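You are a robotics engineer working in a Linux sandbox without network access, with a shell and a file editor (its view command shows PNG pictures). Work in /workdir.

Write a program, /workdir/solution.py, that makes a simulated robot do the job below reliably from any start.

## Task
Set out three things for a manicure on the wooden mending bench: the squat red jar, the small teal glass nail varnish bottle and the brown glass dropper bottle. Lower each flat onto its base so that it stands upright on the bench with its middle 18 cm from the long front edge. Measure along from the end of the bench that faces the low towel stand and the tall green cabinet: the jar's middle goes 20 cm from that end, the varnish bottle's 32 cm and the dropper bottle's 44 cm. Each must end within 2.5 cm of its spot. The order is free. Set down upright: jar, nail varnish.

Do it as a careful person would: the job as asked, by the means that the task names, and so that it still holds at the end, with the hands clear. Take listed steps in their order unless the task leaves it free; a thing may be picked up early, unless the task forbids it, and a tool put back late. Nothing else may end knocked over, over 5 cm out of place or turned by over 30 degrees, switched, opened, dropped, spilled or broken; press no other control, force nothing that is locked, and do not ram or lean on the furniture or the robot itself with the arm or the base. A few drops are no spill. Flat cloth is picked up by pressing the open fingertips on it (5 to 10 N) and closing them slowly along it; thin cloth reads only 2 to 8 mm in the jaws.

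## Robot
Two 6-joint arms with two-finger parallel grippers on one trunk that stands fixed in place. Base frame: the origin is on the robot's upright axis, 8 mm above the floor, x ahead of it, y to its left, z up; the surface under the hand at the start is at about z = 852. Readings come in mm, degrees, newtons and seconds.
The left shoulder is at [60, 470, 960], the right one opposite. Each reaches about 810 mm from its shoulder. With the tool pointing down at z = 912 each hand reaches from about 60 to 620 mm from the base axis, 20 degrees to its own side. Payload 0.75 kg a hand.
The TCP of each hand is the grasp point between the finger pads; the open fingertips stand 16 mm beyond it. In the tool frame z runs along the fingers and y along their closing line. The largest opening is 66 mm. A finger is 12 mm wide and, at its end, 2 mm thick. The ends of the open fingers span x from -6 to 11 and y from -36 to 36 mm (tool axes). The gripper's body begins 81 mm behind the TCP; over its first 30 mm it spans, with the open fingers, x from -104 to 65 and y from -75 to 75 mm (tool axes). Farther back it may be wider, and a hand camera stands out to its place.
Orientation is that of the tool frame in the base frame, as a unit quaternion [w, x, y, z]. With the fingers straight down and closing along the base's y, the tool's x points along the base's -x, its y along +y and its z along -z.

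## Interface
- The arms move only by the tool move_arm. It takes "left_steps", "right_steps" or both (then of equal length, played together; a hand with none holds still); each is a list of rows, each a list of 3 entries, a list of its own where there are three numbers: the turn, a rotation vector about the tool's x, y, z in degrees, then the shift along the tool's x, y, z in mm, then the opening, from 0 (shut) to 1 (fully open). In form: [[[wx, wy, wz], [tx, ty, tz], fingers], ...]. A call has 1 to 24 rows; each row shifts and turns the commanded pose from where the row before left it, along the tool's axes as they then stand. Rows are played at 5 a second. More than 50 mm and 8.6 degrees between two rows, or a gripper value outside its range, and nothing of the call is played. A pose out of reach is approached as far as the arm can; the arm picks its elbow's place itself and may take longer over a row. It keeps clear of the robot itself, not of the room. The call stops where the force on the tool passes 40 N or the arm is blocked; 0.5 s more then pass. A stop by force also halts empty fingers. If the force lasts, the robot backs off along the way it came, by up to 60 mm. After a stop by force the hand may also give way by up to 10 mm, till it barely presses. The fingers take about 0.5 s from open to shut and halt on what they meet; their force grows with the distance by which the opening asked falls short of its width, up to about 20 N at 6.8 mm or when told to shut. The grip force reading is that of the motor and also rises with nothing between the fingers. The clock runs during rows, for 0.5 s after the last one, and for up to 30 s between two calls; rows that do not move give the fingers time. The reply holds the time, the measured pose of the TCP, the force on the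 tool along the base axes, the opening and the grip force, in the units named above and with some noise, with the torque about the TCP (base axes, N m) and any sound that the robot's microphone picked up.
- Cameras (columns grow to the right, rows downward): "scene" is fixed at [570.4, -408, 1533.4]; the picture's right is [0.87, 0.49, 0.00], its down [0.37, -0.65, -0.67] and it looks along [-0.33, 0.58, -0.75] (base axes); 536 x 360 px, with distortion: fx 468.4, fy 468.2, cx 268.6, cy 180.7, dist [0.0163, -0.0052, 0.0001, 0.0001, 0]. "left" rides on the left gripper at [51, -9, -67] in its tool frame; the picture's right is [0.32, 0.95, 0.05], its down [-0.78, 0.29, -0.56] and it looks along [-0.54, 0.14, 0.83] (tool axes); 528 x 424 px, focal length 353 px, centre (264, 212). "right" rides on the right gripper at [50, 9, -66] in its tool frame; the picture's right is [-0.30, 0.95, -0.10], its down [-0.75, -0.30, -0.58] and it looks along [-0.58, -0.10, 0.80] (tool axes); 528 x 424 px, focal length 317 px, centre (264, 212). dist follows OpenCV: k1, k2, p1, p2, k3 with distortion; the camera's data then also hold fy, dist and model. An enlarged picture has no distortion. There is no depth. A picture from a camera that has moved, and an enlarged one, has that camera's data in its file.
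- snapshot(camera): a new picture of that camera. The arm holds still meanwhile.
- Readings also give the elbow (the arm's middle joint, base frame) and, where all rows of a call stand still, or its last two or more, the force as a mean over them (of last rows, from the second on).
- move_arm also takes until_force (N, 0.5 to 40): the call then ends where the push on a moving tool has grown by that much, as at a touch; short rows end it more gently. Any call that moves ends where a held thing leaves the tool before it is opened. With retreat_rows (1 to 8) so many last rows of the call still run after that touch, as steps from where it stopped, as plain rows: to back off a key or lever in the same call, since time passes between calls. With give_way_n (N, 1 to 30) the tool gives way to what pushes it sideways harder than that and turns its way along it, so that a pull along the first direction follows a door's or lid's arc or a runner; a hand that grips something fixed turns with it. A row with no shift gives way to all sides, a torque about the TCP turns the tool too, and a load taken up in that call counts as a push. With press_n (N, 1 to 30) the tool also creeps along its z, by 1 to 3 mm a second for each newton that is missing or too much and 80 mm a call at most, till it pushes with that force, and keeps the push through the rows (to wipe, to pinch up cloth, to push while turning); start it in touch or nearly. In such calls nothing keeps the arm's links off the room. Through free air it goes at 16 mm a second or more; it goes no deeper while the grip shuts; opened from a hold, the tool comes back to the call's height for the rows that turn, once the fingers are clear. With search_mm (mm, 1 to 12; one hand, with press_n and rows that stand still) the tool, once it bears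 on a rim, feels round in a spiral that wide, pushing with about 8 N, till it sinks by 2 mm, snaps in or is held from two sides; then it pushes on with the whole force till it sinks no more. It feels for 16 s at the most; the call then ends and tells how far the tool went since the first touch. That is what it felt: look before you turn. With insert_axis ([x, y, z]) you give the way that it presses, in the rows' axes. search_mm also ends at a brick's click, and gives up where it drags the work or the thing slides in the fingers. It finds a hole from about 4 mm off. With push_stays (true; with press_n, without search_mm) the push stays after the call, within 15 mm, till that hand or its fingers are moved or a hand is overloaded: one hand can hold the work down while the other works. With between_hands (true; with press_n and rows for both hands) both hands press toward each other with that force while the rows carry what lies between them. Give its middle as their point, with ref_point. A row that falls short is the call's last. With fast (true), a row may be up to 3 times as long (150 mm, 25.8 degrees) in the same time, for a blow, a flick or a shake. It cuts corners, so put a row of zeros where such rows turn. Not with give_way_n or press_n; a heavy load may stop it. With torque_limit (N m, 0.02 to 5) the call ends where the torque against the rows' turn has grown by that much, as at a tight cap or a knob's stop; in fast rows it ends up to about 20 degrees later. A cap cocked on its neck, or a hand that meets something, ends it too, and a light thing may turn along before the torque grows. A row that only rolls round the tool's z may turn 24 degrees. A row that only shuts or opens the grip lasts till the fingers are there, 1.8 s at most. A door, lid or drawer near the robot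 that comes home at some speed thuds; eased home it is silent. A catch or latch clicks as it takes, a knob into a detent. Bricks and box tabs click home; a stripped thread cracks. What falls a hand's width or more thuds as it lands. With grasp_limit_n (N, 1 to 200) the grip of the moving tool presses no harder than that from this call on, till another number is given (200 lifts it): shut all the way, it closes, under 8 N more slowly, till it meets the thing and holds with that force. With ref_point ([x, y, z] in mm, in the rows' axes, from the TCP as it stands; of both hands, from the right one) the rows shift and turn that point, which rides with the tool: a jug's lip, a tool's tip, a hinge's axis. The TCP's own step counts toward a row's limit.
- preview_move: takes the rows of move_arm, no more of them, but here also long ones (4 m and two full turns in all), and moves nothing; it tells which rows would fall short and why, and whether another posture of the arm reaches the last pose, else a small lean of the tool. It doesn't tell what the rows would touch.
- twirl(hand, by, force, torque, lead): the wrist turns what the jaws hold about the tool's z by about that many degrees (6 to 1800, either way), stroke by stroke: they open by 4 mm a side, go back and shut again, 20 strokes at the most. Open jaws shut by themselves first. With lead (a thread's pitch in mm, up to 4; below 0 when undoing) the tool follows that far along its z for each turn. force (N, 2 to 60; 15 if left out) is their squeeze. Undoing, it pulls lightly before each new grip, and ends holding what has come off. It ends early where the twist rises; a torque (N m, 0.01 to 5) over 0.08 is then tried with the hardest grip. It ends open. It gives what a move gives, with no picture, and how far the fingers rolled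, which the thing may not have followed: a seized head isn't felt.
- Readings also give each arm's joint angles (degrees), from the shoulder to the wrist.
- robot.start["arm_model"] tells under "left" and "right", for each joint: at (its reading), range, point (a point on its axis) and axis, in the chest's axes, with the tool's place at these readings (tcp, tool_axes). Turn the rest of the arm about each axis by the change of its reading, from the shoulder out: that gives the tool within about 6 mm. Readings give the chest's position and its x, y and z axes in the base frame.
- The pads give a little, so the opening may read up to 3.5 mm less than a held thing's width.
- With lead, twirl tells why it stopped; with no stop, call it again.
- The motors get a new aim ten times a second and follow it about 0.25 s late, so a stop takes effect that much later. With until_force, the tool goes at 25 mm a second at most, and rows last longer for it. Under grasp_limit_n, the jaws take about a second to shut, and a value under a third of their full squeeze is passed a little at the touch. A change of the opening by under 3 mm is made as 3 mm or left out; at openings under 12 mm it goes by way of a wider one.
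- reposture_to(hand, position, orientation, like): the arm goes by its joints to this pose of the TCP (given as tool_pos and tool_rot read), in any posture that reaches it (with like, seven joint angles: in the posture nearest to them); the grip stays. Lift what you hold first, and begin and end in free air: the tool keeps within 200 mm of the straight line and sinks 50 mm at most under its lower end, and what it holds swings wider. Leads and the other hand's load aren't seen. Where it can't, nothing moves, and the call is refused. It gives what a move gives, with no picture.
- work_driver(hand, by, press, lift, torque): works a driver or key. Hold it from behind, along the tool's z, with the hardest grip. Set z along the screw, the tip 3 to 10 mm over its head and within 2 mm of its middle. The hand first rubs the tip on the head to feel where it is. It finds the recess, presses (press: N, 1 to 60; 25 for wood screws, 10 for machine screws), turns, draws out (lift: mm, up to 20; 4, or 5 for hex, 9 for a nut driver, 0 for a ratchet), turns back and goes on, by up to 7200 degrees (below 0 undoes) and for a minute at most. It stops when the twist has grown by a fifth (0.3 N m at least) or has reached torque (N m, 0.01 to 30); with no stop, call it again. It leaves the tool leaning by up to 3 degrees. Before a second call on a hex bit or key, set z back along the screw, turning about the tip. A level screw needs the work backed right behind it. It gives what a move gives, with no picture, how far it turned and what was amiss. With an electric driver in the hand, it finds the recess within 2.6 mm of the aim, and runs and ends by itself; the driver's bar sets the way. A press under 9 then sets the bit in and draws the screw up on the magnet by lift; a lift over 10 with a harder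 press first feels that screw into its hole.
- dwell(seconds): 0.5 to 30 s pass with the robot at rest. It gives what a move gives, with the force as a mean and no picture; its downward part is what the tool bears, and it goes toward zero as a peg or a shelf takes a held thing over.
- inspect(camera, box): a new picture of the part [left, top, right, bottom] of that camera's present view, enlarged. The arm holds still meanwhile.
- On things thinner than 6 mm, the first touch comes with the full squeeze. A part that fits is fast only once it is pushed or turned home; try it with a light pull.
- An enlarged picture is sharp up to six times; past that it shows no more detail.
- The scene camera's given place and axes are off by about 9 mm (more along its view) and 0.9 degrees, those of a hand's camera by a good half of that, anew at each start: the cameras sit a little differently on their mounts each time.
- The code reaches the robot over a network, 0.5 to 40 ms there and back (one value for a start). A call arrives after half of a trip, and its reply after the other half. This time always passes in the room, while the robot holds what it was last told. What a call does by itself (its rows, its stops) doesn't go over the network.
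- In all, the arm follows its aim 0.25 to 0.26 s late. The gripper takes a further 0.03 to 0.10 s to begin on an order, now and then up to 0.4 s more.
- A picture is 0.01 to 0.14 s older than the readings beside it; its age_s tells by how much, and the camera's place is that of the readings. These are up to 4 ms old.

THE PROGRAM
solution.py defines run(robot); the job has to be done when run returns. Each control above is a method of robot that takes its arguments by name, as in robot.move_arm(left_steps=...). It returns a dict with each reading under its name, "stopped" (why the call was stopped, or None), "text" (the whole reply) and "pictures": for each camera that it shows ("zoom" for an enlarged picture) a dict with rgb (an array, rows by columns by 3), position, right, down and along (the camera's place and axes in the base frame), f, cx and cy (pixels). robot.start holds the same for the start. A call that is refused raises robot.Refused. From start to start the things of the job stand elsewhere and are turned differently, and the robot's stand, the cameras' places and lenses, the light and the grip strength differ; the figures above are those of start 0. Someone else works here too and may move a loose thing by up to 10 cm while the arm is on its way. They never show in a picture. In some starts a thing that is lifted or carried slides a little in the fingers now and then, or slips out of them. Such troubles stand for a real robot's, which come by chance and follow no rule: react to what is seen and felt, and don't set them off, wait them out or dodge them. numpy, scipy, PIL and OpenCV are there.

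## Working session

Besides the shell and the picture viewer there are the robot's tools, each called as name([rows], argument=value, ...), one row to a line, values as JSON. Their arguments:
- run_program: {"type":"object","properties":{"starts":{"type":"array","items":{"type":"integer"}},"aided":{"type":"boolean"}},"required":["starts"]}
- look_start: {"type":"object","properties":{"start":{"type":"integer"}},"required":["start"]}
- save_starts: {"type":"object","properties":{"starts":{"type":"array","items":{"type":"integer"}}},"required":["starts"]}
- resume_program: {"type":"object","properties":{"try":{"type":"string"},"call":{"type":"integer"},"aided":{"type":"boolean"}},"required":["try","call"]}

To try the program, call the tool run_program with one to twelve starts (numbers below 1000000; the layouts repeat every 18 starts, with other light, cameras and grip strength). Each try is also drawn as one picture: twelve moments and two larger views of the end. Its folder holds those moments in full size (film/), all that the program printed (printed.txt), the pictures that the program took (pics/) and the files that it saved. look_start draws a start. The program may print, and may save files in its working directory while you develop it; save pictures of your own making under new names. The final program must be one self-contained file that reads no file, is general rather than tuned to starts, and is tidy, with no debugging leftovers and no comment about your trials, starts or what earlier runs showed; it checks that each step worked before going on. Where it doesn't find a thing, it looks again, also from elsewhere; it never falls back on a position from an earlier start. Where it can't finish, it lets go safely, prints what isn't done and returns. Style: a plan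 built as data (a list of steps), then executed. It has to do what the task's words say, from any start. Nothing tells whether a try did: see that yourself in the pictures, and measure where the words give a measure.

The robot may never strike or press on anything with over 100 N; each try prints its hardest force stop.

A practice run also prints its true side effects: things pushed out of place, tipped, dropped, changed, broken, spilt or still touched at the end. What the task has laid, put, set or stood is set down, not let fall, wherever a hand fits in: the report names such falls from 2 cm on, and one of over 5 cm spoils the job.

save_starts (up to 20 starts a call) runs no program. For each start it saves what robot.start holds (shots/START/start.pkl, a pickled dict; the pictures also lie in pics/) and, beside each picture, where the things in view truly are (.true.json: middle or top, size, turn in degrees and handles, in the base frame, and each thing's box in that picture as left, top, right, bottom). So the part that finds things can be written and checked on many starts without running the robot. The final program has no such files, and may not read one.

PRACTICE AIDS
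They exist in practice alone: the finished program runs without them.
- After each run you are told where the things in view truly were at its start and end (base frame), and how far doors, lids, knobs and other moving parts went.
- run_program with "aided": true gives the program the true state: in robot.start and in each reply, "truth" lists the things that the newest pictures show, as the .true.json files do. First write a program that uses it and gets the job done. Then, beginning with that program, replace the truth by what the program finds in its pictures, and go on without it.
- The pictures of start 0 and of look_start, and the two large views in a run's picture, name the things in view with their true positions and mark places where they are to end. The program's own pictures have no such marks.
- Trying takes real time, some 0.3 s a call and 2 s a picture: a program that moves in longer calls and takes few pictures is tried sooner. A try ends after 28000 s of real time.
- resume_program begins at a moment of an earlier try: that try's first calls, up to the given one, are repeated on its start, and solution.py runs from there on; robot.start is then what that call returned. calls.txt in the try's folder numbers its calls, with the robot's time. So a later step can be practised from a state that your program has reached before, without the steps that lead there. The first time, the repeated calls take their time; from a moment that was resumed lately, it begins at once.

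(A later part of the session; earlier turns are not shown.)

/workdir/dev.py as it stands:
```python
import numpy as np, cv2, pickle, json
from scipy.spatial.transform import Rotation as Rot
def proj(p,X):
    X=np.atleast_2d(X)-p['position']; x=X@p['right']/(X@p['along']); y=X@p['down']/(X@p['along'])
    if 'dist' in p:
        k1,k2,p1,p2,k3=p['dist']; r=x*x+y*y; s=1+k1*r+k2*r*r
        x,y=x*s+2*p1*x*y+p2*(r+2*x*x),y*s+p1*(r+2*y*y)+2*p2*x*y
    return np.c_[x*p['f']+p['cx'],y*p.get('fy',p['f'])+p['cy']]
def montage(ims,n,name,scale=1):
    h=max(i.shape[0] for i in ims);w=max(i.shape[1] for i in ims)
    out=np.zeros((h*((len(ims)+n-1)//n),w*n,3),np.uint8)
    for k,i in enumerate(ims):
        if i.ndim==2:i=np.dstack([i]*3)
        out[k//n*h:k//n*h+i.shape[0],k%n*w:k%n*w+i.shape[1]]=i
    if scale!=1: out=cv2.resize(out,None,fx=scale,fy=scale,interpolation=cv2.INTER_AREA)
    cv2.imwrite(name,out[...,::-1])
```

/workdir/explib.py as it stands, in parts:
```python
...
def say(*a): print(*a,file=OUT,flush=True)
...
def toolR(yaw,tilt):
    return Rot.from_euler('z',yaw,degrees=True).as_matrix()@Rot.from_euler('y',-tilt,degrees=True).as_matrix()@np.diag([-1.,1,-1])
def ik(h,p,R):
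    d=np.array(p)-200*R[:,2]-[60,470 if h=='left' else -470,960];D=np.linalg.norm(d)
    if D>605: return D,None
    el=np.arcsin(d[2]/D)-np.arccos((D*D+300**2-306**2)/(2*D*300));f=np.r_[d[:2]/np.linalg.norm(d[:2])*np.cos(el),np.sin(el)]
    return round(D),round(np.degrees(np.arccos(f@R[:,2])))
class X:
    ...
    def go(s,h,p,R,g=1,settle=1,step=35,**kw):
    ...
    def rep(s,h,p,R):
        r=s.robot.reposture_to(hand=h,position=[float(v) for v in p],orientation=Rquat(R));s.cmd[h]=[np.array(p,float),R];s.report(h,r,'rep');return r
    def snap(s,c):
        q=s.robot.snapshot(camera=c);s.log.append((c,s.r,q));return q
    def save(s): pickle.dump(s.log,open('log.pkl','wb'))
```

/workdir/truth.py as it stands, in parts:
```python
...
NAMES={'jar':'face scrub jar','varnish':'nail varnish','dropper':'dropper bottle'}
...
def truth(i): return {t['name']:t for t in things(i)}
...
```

run_program(starts=[7], aided=true)

```text
start 7: the program ran to its end; ended at 46 s after 45 calls; force stops 1, the hardest at 50 N; side effects: none; picture: runs/004_start7/film.png
truly, at the start (base frame, mm): face scrub jar middle [290.0, 134.0, 891.0], turned -158.0 degrees; nail varnish middle [454.0, 83.0, 900.0], turned 119.0 degrees; dropper bottle middle [294.0, -89.0, 907.0], turned -7.0 degrees; folded glasses middle [582.0, 138.0, 882.0], turned -84.0 degrees; bangle middle [554.0, 8.0, 867.0], turned -179.0 degrees; battery middle [565.0, -122.0, 868.0], turned -79.0 degrees; lint roller middle [600.0, 298.0, 887.0], turned -169.0 degrees; battery middle [566.0, -197.0, 868.0], turned -74.0 degrees; battery middle [605.0, -121.0, 868.0], turned -89.0 degrees; battery middle [606.0, -196.0, 868.0], turned -84.0 degrees
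truly, at the end (base frame, mm): face scrub jar middle [290.0, 134.0, 891.0], turned -158.0 degrees; nail varnish middle [454.0, 83.0, 900.0], turned 119.0 degrees; battery middle [566.0, -197.0, 868.0], turned -74.0 degrees; battery middle [606.0, -196.0, 868.0], turned -84.0 degrees; battery test button middle [689.0, -281.0, 884.0], slid to -0.0 (shut 0.0, open 3.0); battery middle [565.0, -122.0, 868.0], turned -79.0 degrees; battery middle [605.0, -121.0, 868.0], turned -89.0 degrees; battery tester middle [719.0, -280.0, 876.0], turned -89.0 degrees; battery tester front contact spring middle [747.0, -254.0, 889.0], slid to -0.0 (shut 0.0, open 4.0); bangle middle [554.0, 8.0, 867.0], turned -179.0 degrees; folded glasses middle [582.0, 138.0, 882.0], turned -84.0 degrees; battery charger front contact spring middle [811.0, -113.0, 891.0], slid to -0.0 (shut 0.0, open 4.0); battery charger middle [823.0, -139.0, 877.0], turned -89.0 degrees; battery charger middle contact spring middle [835.0, -113.0, 891.0], slid to -0.0 (shut 0.0, open 4.0); lint roller middle [600.0, 298.0, 887.0], turned -169.0 degrees; battery charger back contact spring middle [859.0, -112.0, 891.0], slid to -0.0 (shut 0.0, open 4.0)
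truly, parts that move: battery test button slides from 0 (shut) to 3 (open) mm: -0 at the start, -0 to -0 on the way, -0 at the end; battery tester front contact spring slides from 0 (shut) to 4 (open) mm: -0 at the start, -0 to -0 on the way, -0 at the end; battery charger front contact spring slides from 0 (shut) to 4 (open) mm: -0 at the start, -0 to -0 on the way, -0 at the end; ultrasonic cleaner button slides from 0 (shut) to 3 (open) mm: -0 at the start, -0 to -0 on the way, -0 at the end; battery charger middle contact spring slides from 0 (shut) to 4 (open) mm: -0 at the start, -0 to -0 on the way, -0 at the end; battery charger back contact spring slides from 0 (shut) to 4 (open) mm: -0 at the start, -0 to -0 on the way, -0 at the end
```

```bash
cd /workdir; cat runs/004_start7/out.txt
```

```text
{'stopped': None, 'text': 'every row is in reach', 'every row is in reach': '', 'pictures': {}}
{'stopped': None, 'text': 'right hand would fall short: row 1 (row 1: joint 5 at its end (1 is at the shoulder); short by 482.0 mm and 0.0 degrees; no clear posture reaches the last pose from here)', 'right hand would fall short': 'row 1 (row 1: joint 5 at its end (1 is at the shoulder); short by 482.0 mm and 0.0 degrees; no clear posture reaches the last pose from here)', 'pictures': {}}
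rep right [ 330. -280. 1160.] err [  6.6   4.9 -11.9] [-0.9  1.3 -0.1] None [17.0, 9.3, 9.4] 66.0 0.0 1.3
rep right [ 400. -200. 1150.] err [-0.4 -2.2 -5.1] [-0.8  0.8  0.2] None [-16.0, -11.4, -13.4] 66.0 0.1 3.0
rep right [ 350. -200. 1130.] err [  5.6   4.9 -15.5] [-1.4  1.4 -0.4] None [16.5, 14.5, 9.2] 66.0 0.2 5.2
rep right [ 440. -260. 1000.] err [  0.5   1.1 -16.7] [-1.4  2.   0.3] None [15.9, 8.9, 2.0] 66.0 0.0 6.8
rep right [ 440. -260. 1000.] err [  0.2   0.6 -16.7] [-1.4  1.9  0.2] None [15.8, 9.0, 3.0] 66.0 0.0 7.5
 right [ 440. -260.  950.] err [-1.   0.3 -0.9] [-0.4  0.3  0.1] None [1.7, 2.5, 6.7] 66.0 0.0 8.6
 right [ 440. -260.  900.] err [-1.3  0.9 -0.7] [-0.2  0.2  0.1] None [2.2, 2.2, 6.2] 66.0 0.1 9.7
 right [ 440. -260.  890.] err [-1.2  0.5 -0.7] [-0.2  0.2  0. ] None [2.3, 1.9, 5.6] 66.0 0.0 10.6
 right [ 440. -260.  885.] err [-1.1  0.5 -1.1] [-0.2  0.2  0. ] None [1.7, 2.1, 5.1] 66.0 0.0 11.5
 right [ 440. -260.  880.] err [-0.7  0.6  0.9] [-0.2  0.2  0. ] None [2.3, 0.9, 9.7] 66.0 0.1 12.4
 right [ 440. -260.  876.] err [-0.5  0.7  4.7] [-0.2 -0.1  0.2] None [1.8, 0.8, 18.0] 65.8 0.0 13.3
 right [ 440. -260.  872.] err [-0.3  0.8  8.6] [-0.1 -0.2  0.6] None [-2.0, -1.3, 23.3] 65.6 0.0 14.2
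 right [ 440. -260.  868.] err [ 0.   1.1 12.6] [ 0.  -0.6  0.8] None [-4.1, -3.0, 30.0] 65.6 0.0 15.1
 right [ 440. -260.  864.] err [ 0.1  1.1 16.5] [ 0.2 -0.9  1.1] None [-5.9, -3.4, 35.1] 65.6 0.0 16.0
 right [ 440. -260.  860.] err [-0.1  0.9 20.9] [ 0.2 -1.1  1.4] stopped in row 2 (right hand): the force on the tool passed its limit at 50 N (the readings are from after the stop); the commanded pose is now the measured one [-3.0, -2.3, 3.9] 66.0 0.0 16.9 stops so far: 1, the hardest at 50 N stopped in row 2 (right hand): the force on the tool passed its limit at 50 N (the readings are from after the stop); the commanded pose is now the measured one
 right [ 440. -260.  856.] err [-0.1  0.9 24.9] [ 0.2 -1.1  1.3] None [-2.1, -2.0, 8.6] 66.0 0.1 17.8 stops so far: 1, the hardest at 50 N
 right [ 440. -260.  852.] err [ 0.3  1.3 28.9] [ 0.3 -1.4  1.7] None [-1.9, -2.3, 15.1] 65.8 0.0 18.7 stops so far: 1, the hardest at 50 N
 right [ 440. -260.  848.] err [ 0.5  1.4 32.8] [ 0.4 -1.6  2.1] None [-2.2, -3.1, 21.7] 65.6 0.1 19.6 stops so far: 1, the hardest at 50 N
 right [ 440. -260.  856.] err [ 0.2  1.1 25. ] [ 0.3 -1.6  1.6] None [-8.2, -5.7, 5.2] 65.8 0.1 20.6 stops so far: 1, the hardest at 50 N
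 right [ 440. -260.  864.] err [-1.8 -0.4 17.7] [ 0.  -0.7  1.1] None [-6.9, -5.0, -3.3] 66.0 0.0 21.4 stops so far: 1, the hardest at 50 N
 right [ 440. -260.  872.] err [-2.6 -0.9 11.7] [-0.4  0.   1.2] None [-2.8, -2.1, -8.2] 66.0 0.0 22.4 stops so far: 1, the hardest at 50 N
 right [ 440. -260.  880.] err [-2.8 -1.   9.3] [-0.5  0.2  1.2] None [-0.4, 0.1, -9.5] 66.0 0.0 23.3 stops so far: 1, the hardest at 50 N
 right [ 440. -260.  900.] err [-3.2 -1.   8.2] [-0.5  0.2  1.2] None [-0.7, -0.6, -8.6] 66.0 0.0 24.2 stops so far: 1, the hardest at 50 N
 right [ 440. -258.  900.] err [-3.2 -1.3  9.2] [-0.5  0.2  1.2] None [-0.1, -1.5, -9.2] 66.0 0.1 25.1 stops so far: 1, the hardest at 50 N
 right [ 440. -256.  900.] err [-3.  -1.4 10.5] [-0.4  0.1  1.2] None [-0.7, -1.8, -8.4] 66.0 0.1 26.0 stops so far: 1, the hardest at 50 N
 right [ 440. -254.  900.] err [-2.9 -1.3 11.8] [-0.4 -0.1  1.2] None [-2.8, -2.3, -7.5] 66.0 0.0 26.9 stops so far: 1, the hardest at 50 N
 right [ 440. -252.  900.] err [-2.1 -1.1 13.8] [-0.3 -0.3  1.2] None [-3.7, -3.6, -7.2] 66.0 0.0 27.8 stops so far: 1, the hardest at 50 N
 right [ 440. -250.  900.] err [-2.7 -0.8 14.8] [-0.3 -0.4  1.2] None [-5.2, -4.3, -5.8] 66.0 0.1 28.7 stops so far: 1, the hardest at 50 N
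 right [ 440. -248.  900.] err [-2.5 -1.2 15.9] [-0.1 -0.5  1.2] None [-5.8, -4.5, -5.6] 66.0 0.0 29.6 stops so far: 1, the hardest at 50 N
 right [ 440. -250.  900.] err [-2.5  0.8 15.9] [-0.1 -0.5  1.2] None [-2.9, -2.5, -4.5] 66.0 0.1 30.5 stops so far: 1, the hardest at 50 N
 right [ 440. -252.  900.] err [-1.8  1.7 16. ] [-0.1 -0.5  1.2] None [5.1, 3.8, -2.6] 66.0 0.1 31.4 stops so far: 1, the hardest at 50 N
 right [ 440. -254.  900.] err [-0.9  2.6 15.8] [-0.2 -0.7  1.1] None [10.0, 6.6, -0.3] 66.0 0.0 32.3 stops so far: 1, the hardest at 50 N
 right [ 440. -256.  900.] err [-0.5  1.9 14.9] [-0.3 -0.4  1.2] None [12.8, 8.6, 0.2] 66.0 0.2 33.2 stops so far: 1, the hardest at 50 N
 right [ 440. -258.  900.] err [ 0.1  2.  14.5] [-0.3 -0.4  1.2] None [11.7, 7.8, 0.0] 66.0 0.1 34.1 stops so far: 1, the hardest at 50 N
 right [ 440. -260.  900.] err [-0.6  1.8 12.7] [-0.5 -0.1  1.2] None [13.8, 9.2, -0.9] 66.0 0.1 35.0 stops so far: 1, the hardest at 50 N
 right [ 440. -260.  850.] err [-0.8  1.3 55.6] [-0.  -1.1  1.2] stopped in row 5 (right hand): the force on the tool changed by as much as was asked; the commanded pose now lies on the row's line, as far along as the tool got [-3.4, -2.1, -3.2] 66.0 0.1 36.6 stops so far: 1, the hardest at 50 N stopped in row 5 (right hand): the force on the tool changed by as much as was asked; the commanded pose now lies on the row's line, as far along as the tool got
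 right [ 440. -260.  920.] err [ -2.9  -1.7 -10.8] [-0.7  0.2  1.2] None [-1.3, -0.2, -8.9] 66.0 0.1 37.5 stops so far: 1, the hardest at 50 N
 right [ 440. -260.  900.] err [1.3 1.2 6.5] [ 0.4 -1.6  1.3] None [3.3, 2.7, 4.8] 66.0 0.0 38.4 stops so far: 1, the hardest at 50 N
 right [ 440. -260.  850.] err [ 2.7  1.8 31. ] [ 0.6 -2.   1.7] stopped in row 8 (right hand): the force on the tool changed by as much as was asked; the commanded pose now lies on the row's line, as far along as the tool got [-2.5, -3.5, 2.6] 66.0 0.0 40.5 stops so far: 1, the hardest at 50 N stopped in row 8 (right hand): the force on the tool changed by as much as was asked; the commanded pose now lies on the row's line, as far along as the tool got
 right [ 440. -260.  920.] err [ -4.2  -2.4 -12.5] [-0.3 -0.6  1.3] None [-0.2, -0.8, -9.1] 66.0 0.0 41.6 stops so far: 1, the hardest at 50 N
 right [ 440. -260.  900.] err [0.3 0.2 5.1] [ 0.7 -2.4  1.3] None [4.5, 2.0, 5.0] 66.0 0.1 42.5 stops so far: 1, the hardest at 50 N
 right [ 440. -260. 1100.] err [ -6.   -2.2 -11.4] [-0.2 -0.8  1.3] None [-0.4, -1.9, -8.1] 66.0 0.0 44.5 stops so far: 1, the hardest at 50 N
 right [ 740. -260. 1100.] err [-181.2    0.3    7.4] [ 0.6 -2.4  1.4] None [-11.6, -3.6, -5.7] 66.0 0.0 46.0 stops so far: 1, the hardest at 50 N
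['stopped', 'text', 'time', 'left_tool_pos', 'left_tool_rot', 'left_contact_force', 'left_torque', 'left_gripper_width', 'left_finger_force', 'left_joint angles', 'left_elbow', 'right_tool_pos', 'right_tool_rot', 'right_contact_force', 'right_torque', 'right_gripper_width', 'right_finger_force', 'right_joint angles', 'right_elbow', 'right hand out of reach, approached as far as the arm can', "right joints allow a turn about the tool's z of", 'chest position', 'chest axes', 'stops so far', 'truth', 'pictures']
```

```bash
cd /workdir; cp explib.py solution.py; cat >> solution.py <<'E'
def run(robot):
    x=X(robot)
    T={t['name']:t for t in robot.start['truth']}
    for p,yaw,tilt in [((330,-280,1150),0,-15),((400,-200,1150),-70,-12),((350,-200,1130),60,-5),((350,-330,1150),85,-15)]:
        x.rep('right',p,toolR(yaw,tilt)); x.snap('right')
    for p,yaw,tilt in [((330,180,1120),0,-12),((350,190,1130),-75,-5),((370,330,1150),-80,-15)]:
        x.rep('left',p,toolR(yaw,tilt)); x.snap('left')
    x.snap('scene')
    for n in ['face scrub jar','nail varnish','dropper bottle']:
        P=np.array(T[n]['centre']);P[2]=T[n]['foot_top_z'][0]+45
        h='left' if P[1]>0 else 'right'; sg=1 if h=='left' else -1
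        d=P[:2]-[60,470*sg];yaw=np.degrees(np.arctan2(d[1],d[0]));tilt=np.clip((np.linalg.norm(d)-440)/5,0,35)
        R=toolR(yaw,tilt)
        say(ik(h,P+[0,0,120]-R[:,2]*60,R))
        x.rep(h,P+[0,0,120]-R[:,2]*60,R);x.snap(h)
        x.go(h,P+[0,0,60]-R[:,2]*25,R);x.snap(h)
        if n!='face scrub jar': x.go(h,P+[0,0,5],R);x.snap(h)
        else: x.go(h,P+[0,0,42]-R[:,2]*10,R);x.snap(h)
        x.go(h,P+[0,0,120]-R[:,2]*60,R)
        x.rep(h,(350,330*sg,1150),toolR(-40*sg,0))
    x.save()
E
python3 -c "
from dev import *
from truth import *
ims=[]
for k,n in enumerate(NAMES.values()):
 for st in (0,1,3,4,5,11,13,15):
    log=pickle.load(open(f'runs/003_start{st}/log.pkl','rb'));T=truth(st)
    p=[s for c,r,s in log if c=='zoom'][k]['pictures']['zoom']
    X=np.array(T[n]['centre']);v=X-p['position'];d=np.linalg.norm(v);v/=d
    r=np.cross(v,[0,0,1]);r/=np.linalg.norm(r);dn=np.cross(v,r)
    g=np.mgrid[-130:130,-100:100].reshape(2,-1).T/2
    u=proj(p,X+g[:,:1]*dn+g[:,1:]*r).astype(np.float32).reshape(260,200,2)
    im=cv2.remap(p['rgb'],u,None,cv2.INTER_CUBIC);cv2.putText(im,'%d el%d %d %d'%(st,np.degrees(np.arcsin(-v[2])),*T[n]['size'][1:]),(2,14),0,.5,(0,0,255));ims.append(im)
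montage(ims,8,'pics/a.png')
"
```

```text
(no output)
```

View /workdir/pics/a.png

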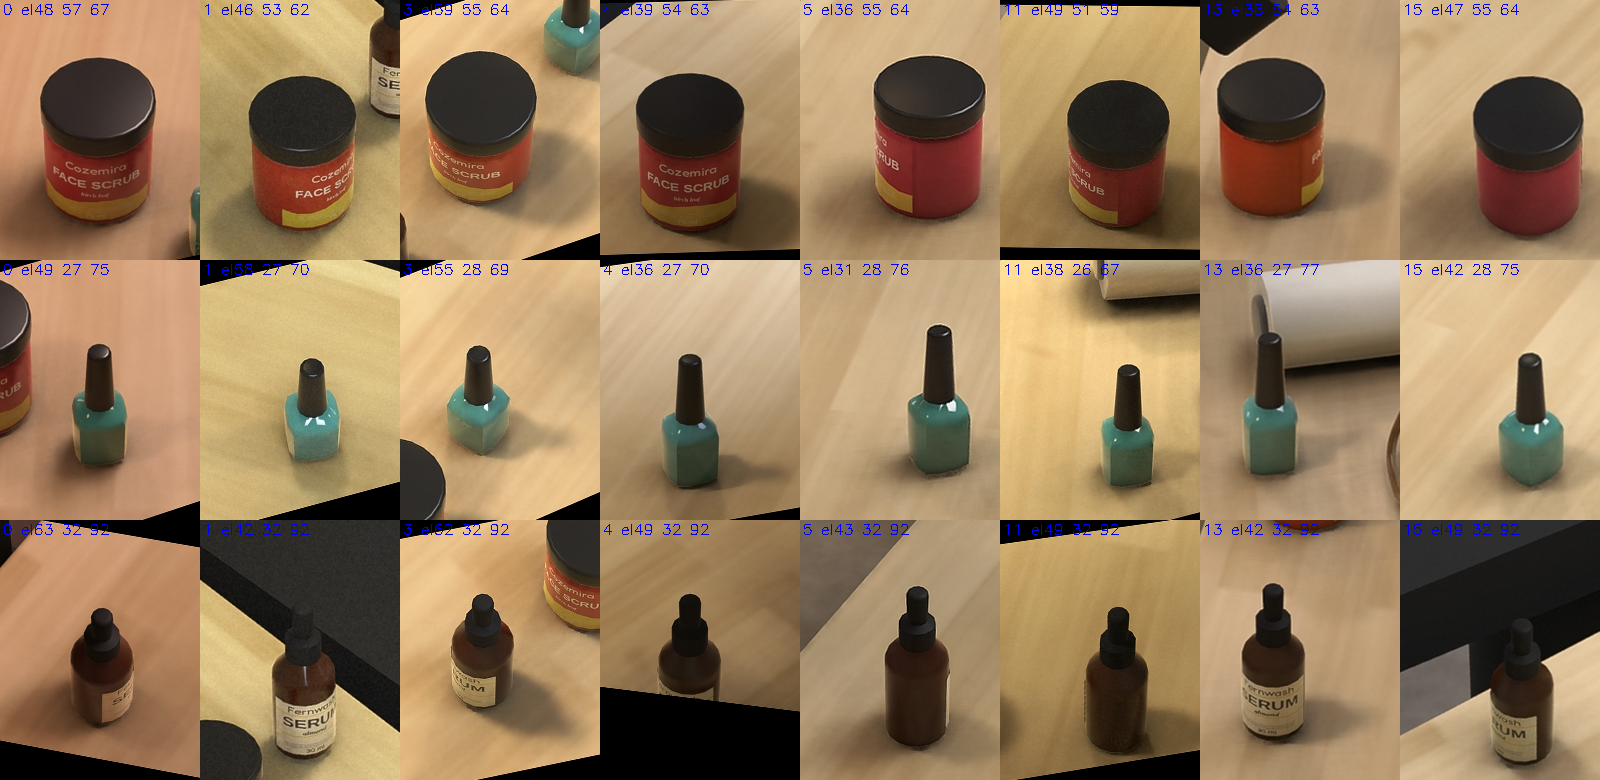

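run_program(starts=[0,1,3,4,5,6,8,11,13,15], aided=true)

```text
start 0: the program ran to its end; ended at 32 s after 39 calls; force stops 0; side effects: none; picture: runs/005_start0/film.png
truly, at the start (base frame, mm): face scrub jar middle [432.0, 153.0, 885.0], turned 11.0 degrees; mending bench top [478.0, 829.0, 852.0], turned -85.0 degrees; nail varnish middle [498.0, 129.0, 889.0], turned -76.0 degrees; dropper bottle middle [360.0, -166.0, 897.0], turned 121.0 degrees; battery middle [596.0, -44.0, 858.0], turned -75.0 degrees; battery middle [602.0, -119.0, 858.0], turned -70.0 degrees; folded glasses middle [593.0, 217.0, 872.0], turned -80.0 degrees; bangle middle [592.0, 51.0, 857.0], turned 148.0 degrees; battery middle [635.0, -41.0, 858.0], turned -85.0 degrees; battery middle [642.0, -115.0, 858.0], turned -80.0 degrees; lint roller middle [598.0, 378.0, 877.0], turned -165.0 degrees; battery test button middle [731.0, -193.0, 875.0], slid to -0.0 (shut 0.0, open 3.0); sewing tape measure middle [535.0, 498.0, 859.0], turned -115.0 degrees
truly, at the end (base frame, mm): face scrub jar middle [432.0, 153.0, 885.0], turned 11.0 degrees; mending bench top [478.0, 829.0, 852.0], turned -85.0 degrees; nail varnish middle [498.0, 129.0, 889.0], turned -76.0 degrees; dropper bottle middle [360.0, -166.0, 897.0], turned 121.0 degrees; lint roller middle [598.0, 378.0, 877.0], turned -165.0 degrees; folded glasses middle [593.0, 217.0, 872.0], turned -80.0 degrees; sewing tape measure middle [535.0, 498.0, 859.0], turned -115.0 degrees; thread spool middle [496.0, 620.0, 876.0], turned -175.0 degrees; battery middle [602.0, -119.0, 858.0], turned -70.0 degrees; thread spool middle [493.0, 660.0, 876.0], turned -175.0 degrees
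truly, parts that move: battery test button slides from 0 (shut) to 3 (open) mm: -0 at the start, -0 to -0 on the way, -0 at the end; ultrasonic cleaner button slides from 0 (shut) to 3 (open) mm: -0 at the start, -0 to -0 on the way, -0 at the end; battery charger front contact spring slides from 0 (shut) to 4 (open) mm: -0 at the start, -0 to -0 on the way, -0 at the end; battery charger middle contact spring slides from 0 (shut) to 4 (open) mm: -0 at the start, -0 to -0 on the way, -0 at the end; battery tester front contact spring slides from 0 (shut) to 4 (open) mm: -0 at the start, -0 to -0 on the way, -0 at the end

start 1: the program ran to its end; ended at 31 s after 39 calls; force stops 0; side effects: none; picture: runs/005_start1/film.png
truly, at the start (base frame, mm): face scrub jar middle [351.0, -90.0, 899.0], turned -176.0 degrees; nail varnish middle [357.0, 248.0, 903.0], turned -60.0 degrees; dropper bottle middle [268.0, -113.0, 914.0], turned 160.0 degrees; battery middle [565.0, -127.0, 874.0], turned -82.0 degrees; bangle middle [559.0, 3.0, 874.0], turned 178.0 degrees; folded glasses middle [593.0, 132.0, 889.0], turned -87.0 degrees; battery middle [563.0, -202.0, 874.0], turned -77.0 degrees; battery middle [605.0, -128.0, 874.0], turned -92.0 degrees; battery middle [603.0, -203.0, 874.0], turned -87.0 degrees; lint roller middle [618.0, 292.0, 894.0], turned -172.0 degrees
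truly, at the end (base frame, mm): face scrub jar middle [368.0, 7.0, 899.0], turned -178.0 degrees; nail varnish middle [357.0, 248.0, 903.0], turned -60.0 degrees; dropper bottle middle [268.0, -113.0, 914.0], turned 160.0 degrees; lint roller middle [618.0, 292.0, 894.0], turned -172.0 degrees; battery middle [563.0, -202.0, 874.0], turned -77.0 degrees; battery middle [603.0, -203.0, 874.0], turned -87.0 degrees; battery middle [565.0, -127.0, 874.0], turned -82.0 degrees; folded glasses middle [593.0, 132.0, 889.0], turned -87.0 degrees; battery test button middle [682.0, -291.0, 891.0], slid to -0.0 (shut 0.0, open 3.0); battery middle [605.0, -128.0, 874.0], turned -92.0 degrees; battery tester middle [712.0, -291.0, 883.0], turned -92.0 degrees
truly, parts that move: battery test button slides from 0 (shut) to 3 (open) mm: -0 at the start, -0 to -0 on the way, -0 at the end; battery tester front contact spring slides from 0 (shut) to 4 (open) mm: -0 at the start, -0 to -0 on the way, -0 at the end; ultrasonic cleaner button slides from 0 (shut) to 3 (open) mm: -0 at the start, -0 to -0 on the way, -0 at the end

start 3: the program ran to its end; ended at 31 s after 39 calls; force stops 0; side effects: none; picture: runs/005_start3/film.png
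truly, at the start (base frame, mm): face scrub jar middle [394.0, 137.0, 885.0], turned 13.0 degrees; nail varnish middle [387.0, 221.0, 888.0], turned -2.0 degrees; dropper bottle middle [399.0, 54.0, 899.0], turned -7.0 degrees; battery middle [569.0, -43.0, 860.0], turned -78.0 degrees; battery middle [571.0, -118.0, 860.0], turned -73.0 degrees; battery middle [609.0, -42.0, 860.0], turned -88.0 degrees; battery middle [611.0, -117.0, 860.0], turned -83.0 degrees; folded glasses middle [581.0, 218.0, 874.0], turned -83.0 degrees; bangle middle [617.0, 61.0, 859.0], turned 140.0 degrees; lint roller middle [596.0, 378.0, 879.0], turned -168.0 degrees
truly, at the end (base frame, mm): face scrub jar middle [394.0, 137.0, 885.0], turned 13.0 degrees; nail varnish middle [387.0, 221.0, 888.0], turned -2.0 degrees; dropper bottle middle [399.0, 54.0, 899.0], turned -7.0 degrees; lint roller middle [596.0, 378.0, 879.0], turned -168.0 degrees; folded glasses middle [581.0, 218.0, 874.0], turned -83.0 degrees; battery middle [571.0, -118.0, 860.0], turned -73.0 degrees; battery middle [611.0, -117.0, 860.0], turned -83.0 degrees; battery test button middle [696.0, -199.0, 877.0], slid to -0.0 (shut 0.0, open 3.0)
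truly, parts that move: battery test button slides from 0 (shut) to 3 (open) mm: -0 at the start, -0 to -0 on the way, -0 at the end; battery tester front contact spring slides from 0 (shut) to 4 (open) mm: -0 at the start, -0 to -0 on the way, -0 at the end; ultrasonic cleaner button slides from 0 (shut) to 3 (open) mm: -0 at the start, -0 to -0 on the way, -0 at the end; top right bench drawer slides from 0 (shut) to 408 (open) mm: 0 at the start, 0 to 0 on the way, 0 at the end; second right bench drawer slides from 0 (shut) to 408 (open) mm: 0 at the start, 0 to 0 on the way, 0 at the end

start 4: the program ran to its end; ended at 31 s after 39 calls; force stops 0; side effects: none; picture: runs/005_start4/film.png
truly, at the start (base frame, mm): face scrub jar middle [353.0, -61.0, 890.0], turned 33.0 degrees; mending bench top [517.0, 757.0, 858.0], turned -90.0 degrees; nail varnish middle [436.0, 76.0, 893.0], turned -136.0 degrees; dropper bottle middle [395.0, -263.0, 904.0], turned 14.0 degrees; bangle middle [550.0, 7.0, 864.0], turned -180.0 degrees; folded glasses middle [579.0, 138.0, 879.0], turned -85.0 degrees; lint roller middle [599.0, 298.0, 884.0], turned -170.0 degrees; battery middle [560.0, -123.0, 865.0], turned -80.0 degrees; battery middle [561.0, -198.0, 865.0], turned -75.0 degrees; battery middle [600.0, -122.0, 865.0], turned -90.0 degrees; battery middle [601.0, -197.0, 865.0], turned -85.0 degrees
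truly, at the end (base frame, mm): face scrub jar middle [353.0, -61.0, 890.0], turned 33.0 degrees; mending bench top [517.0, 757.0, 858.0], turned -90.0 degrees; nail varnish middle [436.0, 76.0, 893.0], turned -136.0 degrees; dropper bottle middle [395.0, -263.0, 904.0], turned 14.0 degrees; lint roller middle [599.0, 298.0, 884.0], turned -170.0 degrees; sewing tape measure middle [546.0, 423.0, 866.0], turned -120.0 degrees; battery middle [561.0, -198.0, 865.0], turned -75.0 degrees; thread spool middle [518.0, 547.0, 883.0], turned -180.0 degrees; folded glasses middle [579.0, 138.0, 879.0], turned -85.0 degrees; battery middle [601.0, -197.0, 865.0], turned -85.0 degrees; thread spool middle [517.0, 587.0, 883.0], turned -180.0 degrees; battery middle [560.0, -123.0, 865.0], turned -80.0 degrees; empty bobbin middle [578.0, 553.0, 864.0], turned -180.0 degrees; battery test button middle [683.0, -282.0, 881.0], slid to -0.0 (shut 0.0, open 3.0); battery middle [600.0, -122.0, 865.0], turned -90.0 degrees; empty bobbin middle [577.0, 588.0, 864.0], turned -180.0 degrees
truly, parts that move: battery test button slides from 0 (shut) to 3 (open) mm: -0 at the start, -0 to -0 on the way, -0 at the end; battery tester front contact spring slides from 0 (shut) to 4 (open) mm: -0 at the start, -0 to -0 on the way, -0 at the end; ultrasonic cleaner button slides from 0 (shut) to 3 (open) mm: -0 at the start, -0 to -0 on the way, -0 at the end; battery charger front contact spring slides from 0 (shut) to 4 (open) mm: -0 at the start, -0 to -0 on the way, -0 at the end

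start 5: the program ran to its end; ended at 32 s after 39 calls; force stops 0; side effects: none; picture: runs/005_start5/film.png
truly, at the start (base frame, mm): face scrub jar middle [479.0, 40.0, 885.0], turned -58.0 degrees; mending bench top [579.0, 698.0, 853.0], turned -83.0 degrees; nail varnish middle [538.0, 242.0, 891.0], turned -138.0 degrees; dropper bottle middle [466.0, -237.0, 899.0], turned 180.0 degrees
truly, at the end (base frame, mm): face scrub jar middle [479.0, 40.0, 885.0], turned -58.0 degrees; mending bench top [579.0, 698.0, 853.0], turned -83.0 degrees; nail varnish middle [538.0, 242.0, 891.0], turned -138.0 degrees; dropper bottle middle [466.0, -237.0, 899.0], turned 180.0 degrees; thread spool middle [602.0, 489.0, 878.0], turned -173.0 degrees; sewing tape measure middle [644.0, 369.0, 861.0], turned -113.0 degrees; thread spool middle [598.0, 529.0, 878.0], turned -173.0 degrees; lint roller middle [710.0, 250.0, 879.0], turned -163.0 degrees
truly, parts that move: ultrasonic cleaner button slides from 0 (shut) to 3 (open) mm: -0 at the start, -0 to -0 on the way, -0 at the end; label print button slides from 0 (shut) to 3 (open) mm: -0 at the start, -0 to -0 on the way, -0 at the end; label text dial turns from 0 (shut) to 180 (open) degrees: 0 at the start, 0 to 0 on the way, 0 at the end; label printer switch turns from -10 (shut) to 10 (open) degrees: -10 at the start, -10 to -10 on the way, -10 at the end

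start 6: the program ran to its end; ended at 32 s after 39 calls; force stops 0; side effects: none; picture: runs/005_start6/film.png
truly, at the start (base frame, mm): face scrub jar middle [479.0, 33.0, 892.0], turned 136.0 degrees; mending bench top [618.0, 693.0, 861.0], turned -95.0 degrees; nail varnish middle [384.0, 153.0, 895.0], turned -89.0 degrees; dropper bottle middle [406.0, -166.0, 907.0], turned 167.0 degrees; thread spool middle [604.0, 524.0, 886.0], turned 175.0 degrees; size tab middle [643.0, 631.0, 862.0], turned -105.0 degrees; coat button middle [648.0, 691.0, 863.0], turned 175.0 degrees; coat button middle [698.0, 687.0, 863.0], turned 175.0 degrees; battery middle [576.0, -261.0, 868.0], turned -80.0 degrees; empty bobbin middle [663.0, 519.0, 867.0], turned 175.0 degrees; battery middle [583.0, -187.0, 868.0], turned -85.0 degrees; cocktail napkin middle [689.0, 845.0, 862.0], its own corners [[612.0, 949.0, 862.0], [586.0, 774.0, 862.0], [761.0, 746.0, 862.0], [788.0, 921.0, 862.0]], 100% lying open; battery middle [616.0, -265.0, 868.0], turned -90.0 degrees; battery middle [623.0, -190.0, 868.0], turned -95.0 degrees; bangle middle [606.0, -88.0, 867.0], turned -143.0 degrees
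truly, at the end (base frame, mm): face scrub jar middle [479.0, 33.0, 892.0], turned 136.0 degrees; nail varnish middle [384.0, 153.0, 895.0], turned -89.0 degrees; dropper bottle middle [406.0, -166.0, 907.0], turned 167.0 degrees; battery middle [576.0, -261.0, 868.0], turned -80.0 degrees; lint roller middle [659.0, 228.0, 887.0], turned -175.0 degrees; battery middle [583.0, -187.0, 868.0], turned -85.0 degrees; battery middle [616.0, -265.0, 868.0], turned -90.0 degrees; sewing tape measure middle [617.0, 358.0, 869.0], turned -125.0 degrees; battery middle [623.0, -190.0, 868.0], turned -95.0 degrees; battery test button middle [691.0, -357.0, 885.0], slid to -0.0 (shut 0.0, open 3.0); bangle middle [606.0, -88.0, 867.0], turned -143.0 degrees
truly, parts that move: battery test button slides from 0 (shut) to 3 (open) mm: -0 at the start, -0 to -0 on the way, -0 at the end; ultrasonic cleaner button slides from 0 (shut) to 3 (open) mm: -0 at the start, -0 to -0 on the way, -0 at the end; battery charger front contact spring slides from 0 (shut) to 4 (open) mm: -0 at the start, -0 to -0 on the way, -0 at the end; battery charger middle contact spring slides from 0 (shut) to 4 (open) mm: -0 at the start, -0 to -0 on the way, -0 at the end

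start 8: the program ran to its end; ended at 31 s after 39 calls; force stops 0; side effects: none; picture: runs/005_start8/film.png
truly, at the start (base frame, mm): face scrub jar middle [362.0, 14.0, 883.0], turned 13.0 degrees; nail varnish middle [463.0, 174.0, 892.0], turned 50.0 degrees; dropper bottle middle [278.0, -160.0, 899.0], turned 107.0 degrees; battery middle [562.0, -129.0, 860.0], turned -74.0 degrees; battery middle [560.0, -54.0, 860.0], turned -79.0 degrees; battery middle [602.0, -128.0, 860.0], turned -84.0 degrees; bangle middle [547.0, 75.0, 859.0], turned -179.0 degrees; battery middle [600.0, -53.0, 860.0], turned -89.0 degrees; folded glasses middle [574.0, 206.0, 874.0], turned -84.0 degrees; battery test button middle [686.0, -211.0, 876.0], slid to -0.0 (shut 0.0, open 3.0); lint roller middle [590.0, 367.0, 879.0], turned -169.0 degrees
truly, at the end (base frame, mm): face scrub jar middle [358.0, 95.0, 883.0], turned 14.0 degrees; nail varnish middle [463.0, 174.0, 892.0], turned 50.0 degrees; dropper bottle middle [278.0, -160.0, 899.0], turned 107.0 degrees; lint roller middle [590.0, 367.0, 879.0], turned -169.0 degrees; folded glasses middle [574.0, 206.0, 874.0], turned -84.0 degrees; battery middle [562.0, -129.0, 860.0], turned -74.0 degrees; battery middle [602.0, -128.0, 860.0], turned -84.0 degrees; bangle middle [547.0, 75.0, 859.0], turned -179.0 degrees; battery test button middle [686.0, -211.0, 876.0], slid to -0.0 (shut 0.0, open 3.0); battery middle [560.0, -54.0, 860.0], turned -79.0 degrees
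truly, parts that move: battery test button slides from 0 (shut) to 3 (open) mm: -0 at the start, -0 to -0 on the way, -0 at the end; ultrasonic cleaner button slides from 0 (shut) to 3 (open) mm: -0 at the start, -0 to -0 on the way, -0 at the end; top right bench drawer slides from 0 (shut) to 408 (open) mm: 0 at the start, 0 to 0 on the way, 0 at the end; battery tester front contact spring slides from 0 (shut) to 4 (open) mm: -0 at the start, -0 to -0 on the way, -0 at the end; second right bench drawer slides from 0 (shut) to 408 (open) mm: 0 at the start, 0 to 0 on the way, 0 at the end; battery charger front contact spring slides from 0 (shut) to 4 (open) mm: -0 at the start, -0 to -0 on the way, -0 at the end; battery charger middle contact spring slides from 0 (shut) to 4 (open) mm: -0 at the start, -0 to -0 on the way, -0 at the end

start 11: the program ran to its end; ended at 32 s after 39 calls; force stops 0; side effects: none; picture: runs/005_start11/film.png
truly, at the start (base frame, mm): face scrub jar middle [350.0, -93.0, 881.0], turned -42.0 degrees; mending bench top [544.0, 801.0, 851.0], turned -90.0 degrees; nail varnish middle [533.0, 161.0, 884.0], turned -167.0 degrees; dropper bottle middle [458.0, -77.0, 897.0], turned -160.0 degrees; bangle middle [569.0, 51.0, 857.0], turned 180.0 degrees; battery middle [545.0, -57.0, 857.0], turned -70.0 degrees; battery middle [577.0, -154.0, 857.0], turned -75.0 degrees; folded glasses middle [600.0, 181.0, 872.0], turned -85.0 degrees; battery middle [617.0, -154.0, 857.0], turned -85.0 degrees; battery middle [618.0, -79.0, 857.0], turned -90.0 degrees; lint roller middle [621.0, 341.0, 877.0], turned -170.0 degrees
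truly, at the end (base frame, mm): face scrub jar middle [350.0, -93.0, 881.0], turned -42.0 degrees; mending bench top [544.0, 801.0, 851.0], turned -90.0 degrees; nail varnish middle [533.0, 161.0, 884.0], turned -167.0 degrees; dropper bottle middle [458.0, -77.0, 897.0], turned -160.0 degrees; lint roller middle [621.0, 341.0, 877.0], turned -170.0 degrees; sewing tape measure middle [569.0, 467.0, 858.0], turned -120.0 degrees; folded glasses middle [600.0, 181.0, 872.0], turned -85.0 degrees; battery middle [577.0, -154.0, 857.0], turned -75.0 degrees; thread spool middle [543.0, 591.0, 876.0], turned 180.0 degrees; battery middle [617.0, -154.0, 857.0], turned -85.0 degrees; battery middle [545.0, -57.0, 857.0], turned -70.0 degrees; thread spool middle [543.0, 631.0, 876.0], turned 180.0 degrees; battery test button middle [698.0, -240.0, 874.0], slid to -0.0 (shut 0.0, open 3.0); bangle middle [569.0, 51.0, 857.0], turned 180.0 degrees
truly, parts that move: battery test button slides from 0 (shut) to 3 (open) mm: -0 at the start, -0 to -0 on the way, -0 at the end; battery tester front contact spring slides from 0 (shut) to 4 (open) mm: -0 at the start, -0 to -0 on the way, -0 at the end; ultrasonic cleaner button slides from 0 (shut) to 3 (open) mm: -0 at the start, -0 to -0 on the way, -0 at the end; battery charger front contact spring slides from 0 (shut) to 4 (open) mm: -0 at the start, -0 to -0 on the way, -0 at the end; label print button slides from 0 (shut) to 3 (open) mm: -0 at the start, -0 to -0 on the way, -0 at the end

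start 13: the program ran to its end; ended at 31 s after 39 calls; force stops 0; side effects: none; picture: runs/005_start13/film.png
truly, at the start (base frame, mm): face scrub jar middle [317.0, 145.0, 882.0], turned 105.0 degrees; mending bench top [634.0, 774.0, 850.0], turned -96.0 degrees; nail varnish middle [545.0, 213.0, 889.0], turned 178.0 degrees; dropper bottle middle [313.0, -32.0, 896.0], turned -8.0 degrees; folded glasses middle [625.0, 151.0, 871.0], turned -91.0 degrees; battery middle [577.0, -105.0, 857.0], turned -86.0 degrees; battery middle [568.0, -180.0, 857.0], turned -81.0 degrees; bangle middle [581.0, 25.0, 856.0], turned 174.0 degrees; lint roller middle [663.0, 308.0, 876.0], turned -176.0 degrees; battery middle [616.0, -110.0, 857.0], turned -96.0 degrees; battery middle [608.0, -184.0, 857.0], turned -91.0 degrees
truly, at the end (base frame, mm): mending bench top [634.0, 774.0, 850.0], turned -96.0 degrees; nail varnish middle [545.0, 213.0, 889.0], turned 178.0 degrees; dropper bottle middle [313.0, -32.0, 896.0], turned -8.0 degrees; lint roller middle [663.0, 308.0, 876.0], turned -176.0 degrees; battery middle [568.0, -180.0, 857.0], turned -81.0 degrees; battery middle [608.0, -184.0, 857.0], turned -91.0 degrees; sewing tape measure middle [624.0, 439.0, 858.0], turned -126.0 degrees; folded glasses middle [625.0, 151.0, 871.0], turned -91.0 degrees; battery middle [577.0, -105.0, 857.0], turned -86.0 degrees; battery test button middle [680.0, -278.0, 874.0], slid to -0.0 (shut 0.0, open 3.0); thread spool middle [611.0, 565.0, 875.0], turned 174.0 degrees; battery middle [616.0, -110.0, 857.0], turned -96.0 degrees
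truly, parts that move: battery test button slides from 0 (shut) to 3 (open) mm: -0 at the start, -0 to -0 on the way, -0 at the end; battery tester front contact spring slides from 0 (shut) to 4 (open) mm: -0 at the start, -0 to -0 on the way, -0 at the end; ultrasonic cleaner button slides from 0 (shut) to 3 (open) mm: -0 at the start, -0 to -0 on the way, -0 at the end; label print button slides from 0 (shut) to 3 (open) mm: -0 at the start, -0 to -0 on the way, -0 at the end; label printer switch turns from -10 (shut) to 10 (open) degrees: -10 at the start, -10 to -10 on the way, -10 at the end

start 15: the program ran to its end; ended at 31 s after 39 calls; force stops 0; side effects: none; picture: runs/005_start15/film.png
truly, at the start (base frame, mm): face scrub jar middle [421.0, -17.0, 885.0], turned -157.0 degrees; mending bench top [490.0, 695.0, 853.0], turned -85.0 degrees; nail varnish middle [427.0, 198.0, 890.0], turned -104.0 degrees; dropper bottle middle [318.0, -227.0, 899.0], turned 6.0 degrees; folded glasses middle [607.0, 83.0, 873.0], turned -80.0 degrees; bangle middle [587.0, -76.0, 859.0], turned 142.0 degrees; lint roller middle [613.0, 244.0, 878.0], turned -165.0 degrees; battery middle [612.0, -178.0, 859.0], turned -75.0 degrees; battery middle [619.0, -252.0, 859.0], turned -70.0 degrees
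truly, at the end (base frame, mm): face scrub jar middle [421.0, -17.0, 885.0], turned -157.0 degrees; mending bench top [490.0, 695.0, 853.0], turned -85.0 degrees; nail varnish middle [427.0, 198.0, 890.0], turned -104.0 degrees; dropper bottle middle [318.0, -227.0, 899.0], turned 6.0 degrees; thread spool middle [510.0, 486.0, 878.0], turned -175.0 degrees; sewing tape measure middle [549.0, 365.0, 860.0], turned -115.0 degrees; lint roller middle [613.0, 244.0, 878.0], turned -165.0 degrees; thread spool middle [506.0, 526.0, 878.0], turned -175.0 degrees; empty bobbin middle [569.0, 496.0, 858.0], turned -175.0 degrees; battery middle [619.0, -252.0, 859.0], turned -70.0 degrees; empty bobbin middle [566.0, 531.0, 858.0], turned -175.0 degrees; battery middle [612.0, -178.0, 859.0], turned -75.0 degrees; battery middle [658.0, -249.0, 859.0], turned -80.0 degrees; battery middle [651.0, -174.0, 859.0], turned -85.0 degrees; folded glasses middle [607.0, 83.0, 873.0], turned -80.0 degrees; bangle middle [587.0, -76.0, 859.0], turned 142.0 degrees
truly, parts that move: top right bench drawer slides from 0 (shut) to 408 (open) mm: 0 at the start, 0 to 0 on the way, 0 at the end; ultrasonic cleaner button slides from 0 (shut) to 3 (open) mm: -0 at the start, -0 to -0 on the way, -0 at the end; label print button slides from 0 (shut) to 3 (open) mm: -0 at the start, -0 to -0 on the way, -0 at the end; label text dial turns from 0 (shut) to 180 (open) degrees: 0 at the start, 0 to 0 on the way, 0 at the end
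```

```bash
cd /workdir; python3 -c "
from dev import *
ims=[]
for st in (5,8):
  log=pickle.load(open(f'runs/005_start{st}/log.pkl','rb'))
  for c,r,s in log[1:]: ims.append(s['pictures'][c]['rgb'])
  ims.append(ims[-1]*0)
montage(ims,6,'pics/a.png',0.55)
"; grep -v rep runs/005_start5/out.txt | cut -c1-150
```

```text
(540, 62)
 left [469.7  49.5 979.2] err [ 0.5  2.1 -3.5] [ 0.6  0.2 -0.2] None [1.3, -1.5, 5.2] 65.9 0.0 14.0
 left [475.3  43.8 948.5] err [ 0.7  1.4 -4. ] [ 0.6  0.2 -0.2] None [2.2, -1.7, 5.5] 65.9 0.0 15.0
 left [ 456.8   62.8 1068.8] err [  1.5  -0.5 -29. ] [ 2.3  2.  -0. ] None [0.2, -1.3, -7.7] 65.9 0.2 16.6
(544, 80)
 left [531.1 245.3 981.8] err [-0.7  0.4 -3. ] [ 0.3  0.5 -0.2] None [2.6, -0.6, 5.9] 65.9 0.2 20.8
 left [538. 242. 903.] err [ 0.   0.6 -3. ] [ 0.3  0.5 -0.1] None [1.8, -1.5, 6.1] 65.9 0.1 22.2
 left [ 521.3  249.9 1075.1] err [  2.5  -1.9 -25. ] [ 1.2  2.8 -0.3] None [0.9, -0.7, -6.5] 65.9 0.1 24.0
(544, 94)
 right [ 463.9 -238.2  982.9] err [-1.1  0.8 -1.6] [-0.4  0.3  0.2] None [2.3, 2.6, 6.5] 65.9 0.0 28.1
 right [ 466. -237.  903.] err [-2.   0.6 -1.7] [-0.4  0.3  0.3] None [3.1, 3.0, 5.5] 65.9 0.1 29.5
 right [ 460.9 -239.9 1077.7] err [  0.5   1.2 -20.6] [-1.5  2.1  0.2] None [-3.8, -2.7, -9.4] 65.9 0.0 31.3
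```

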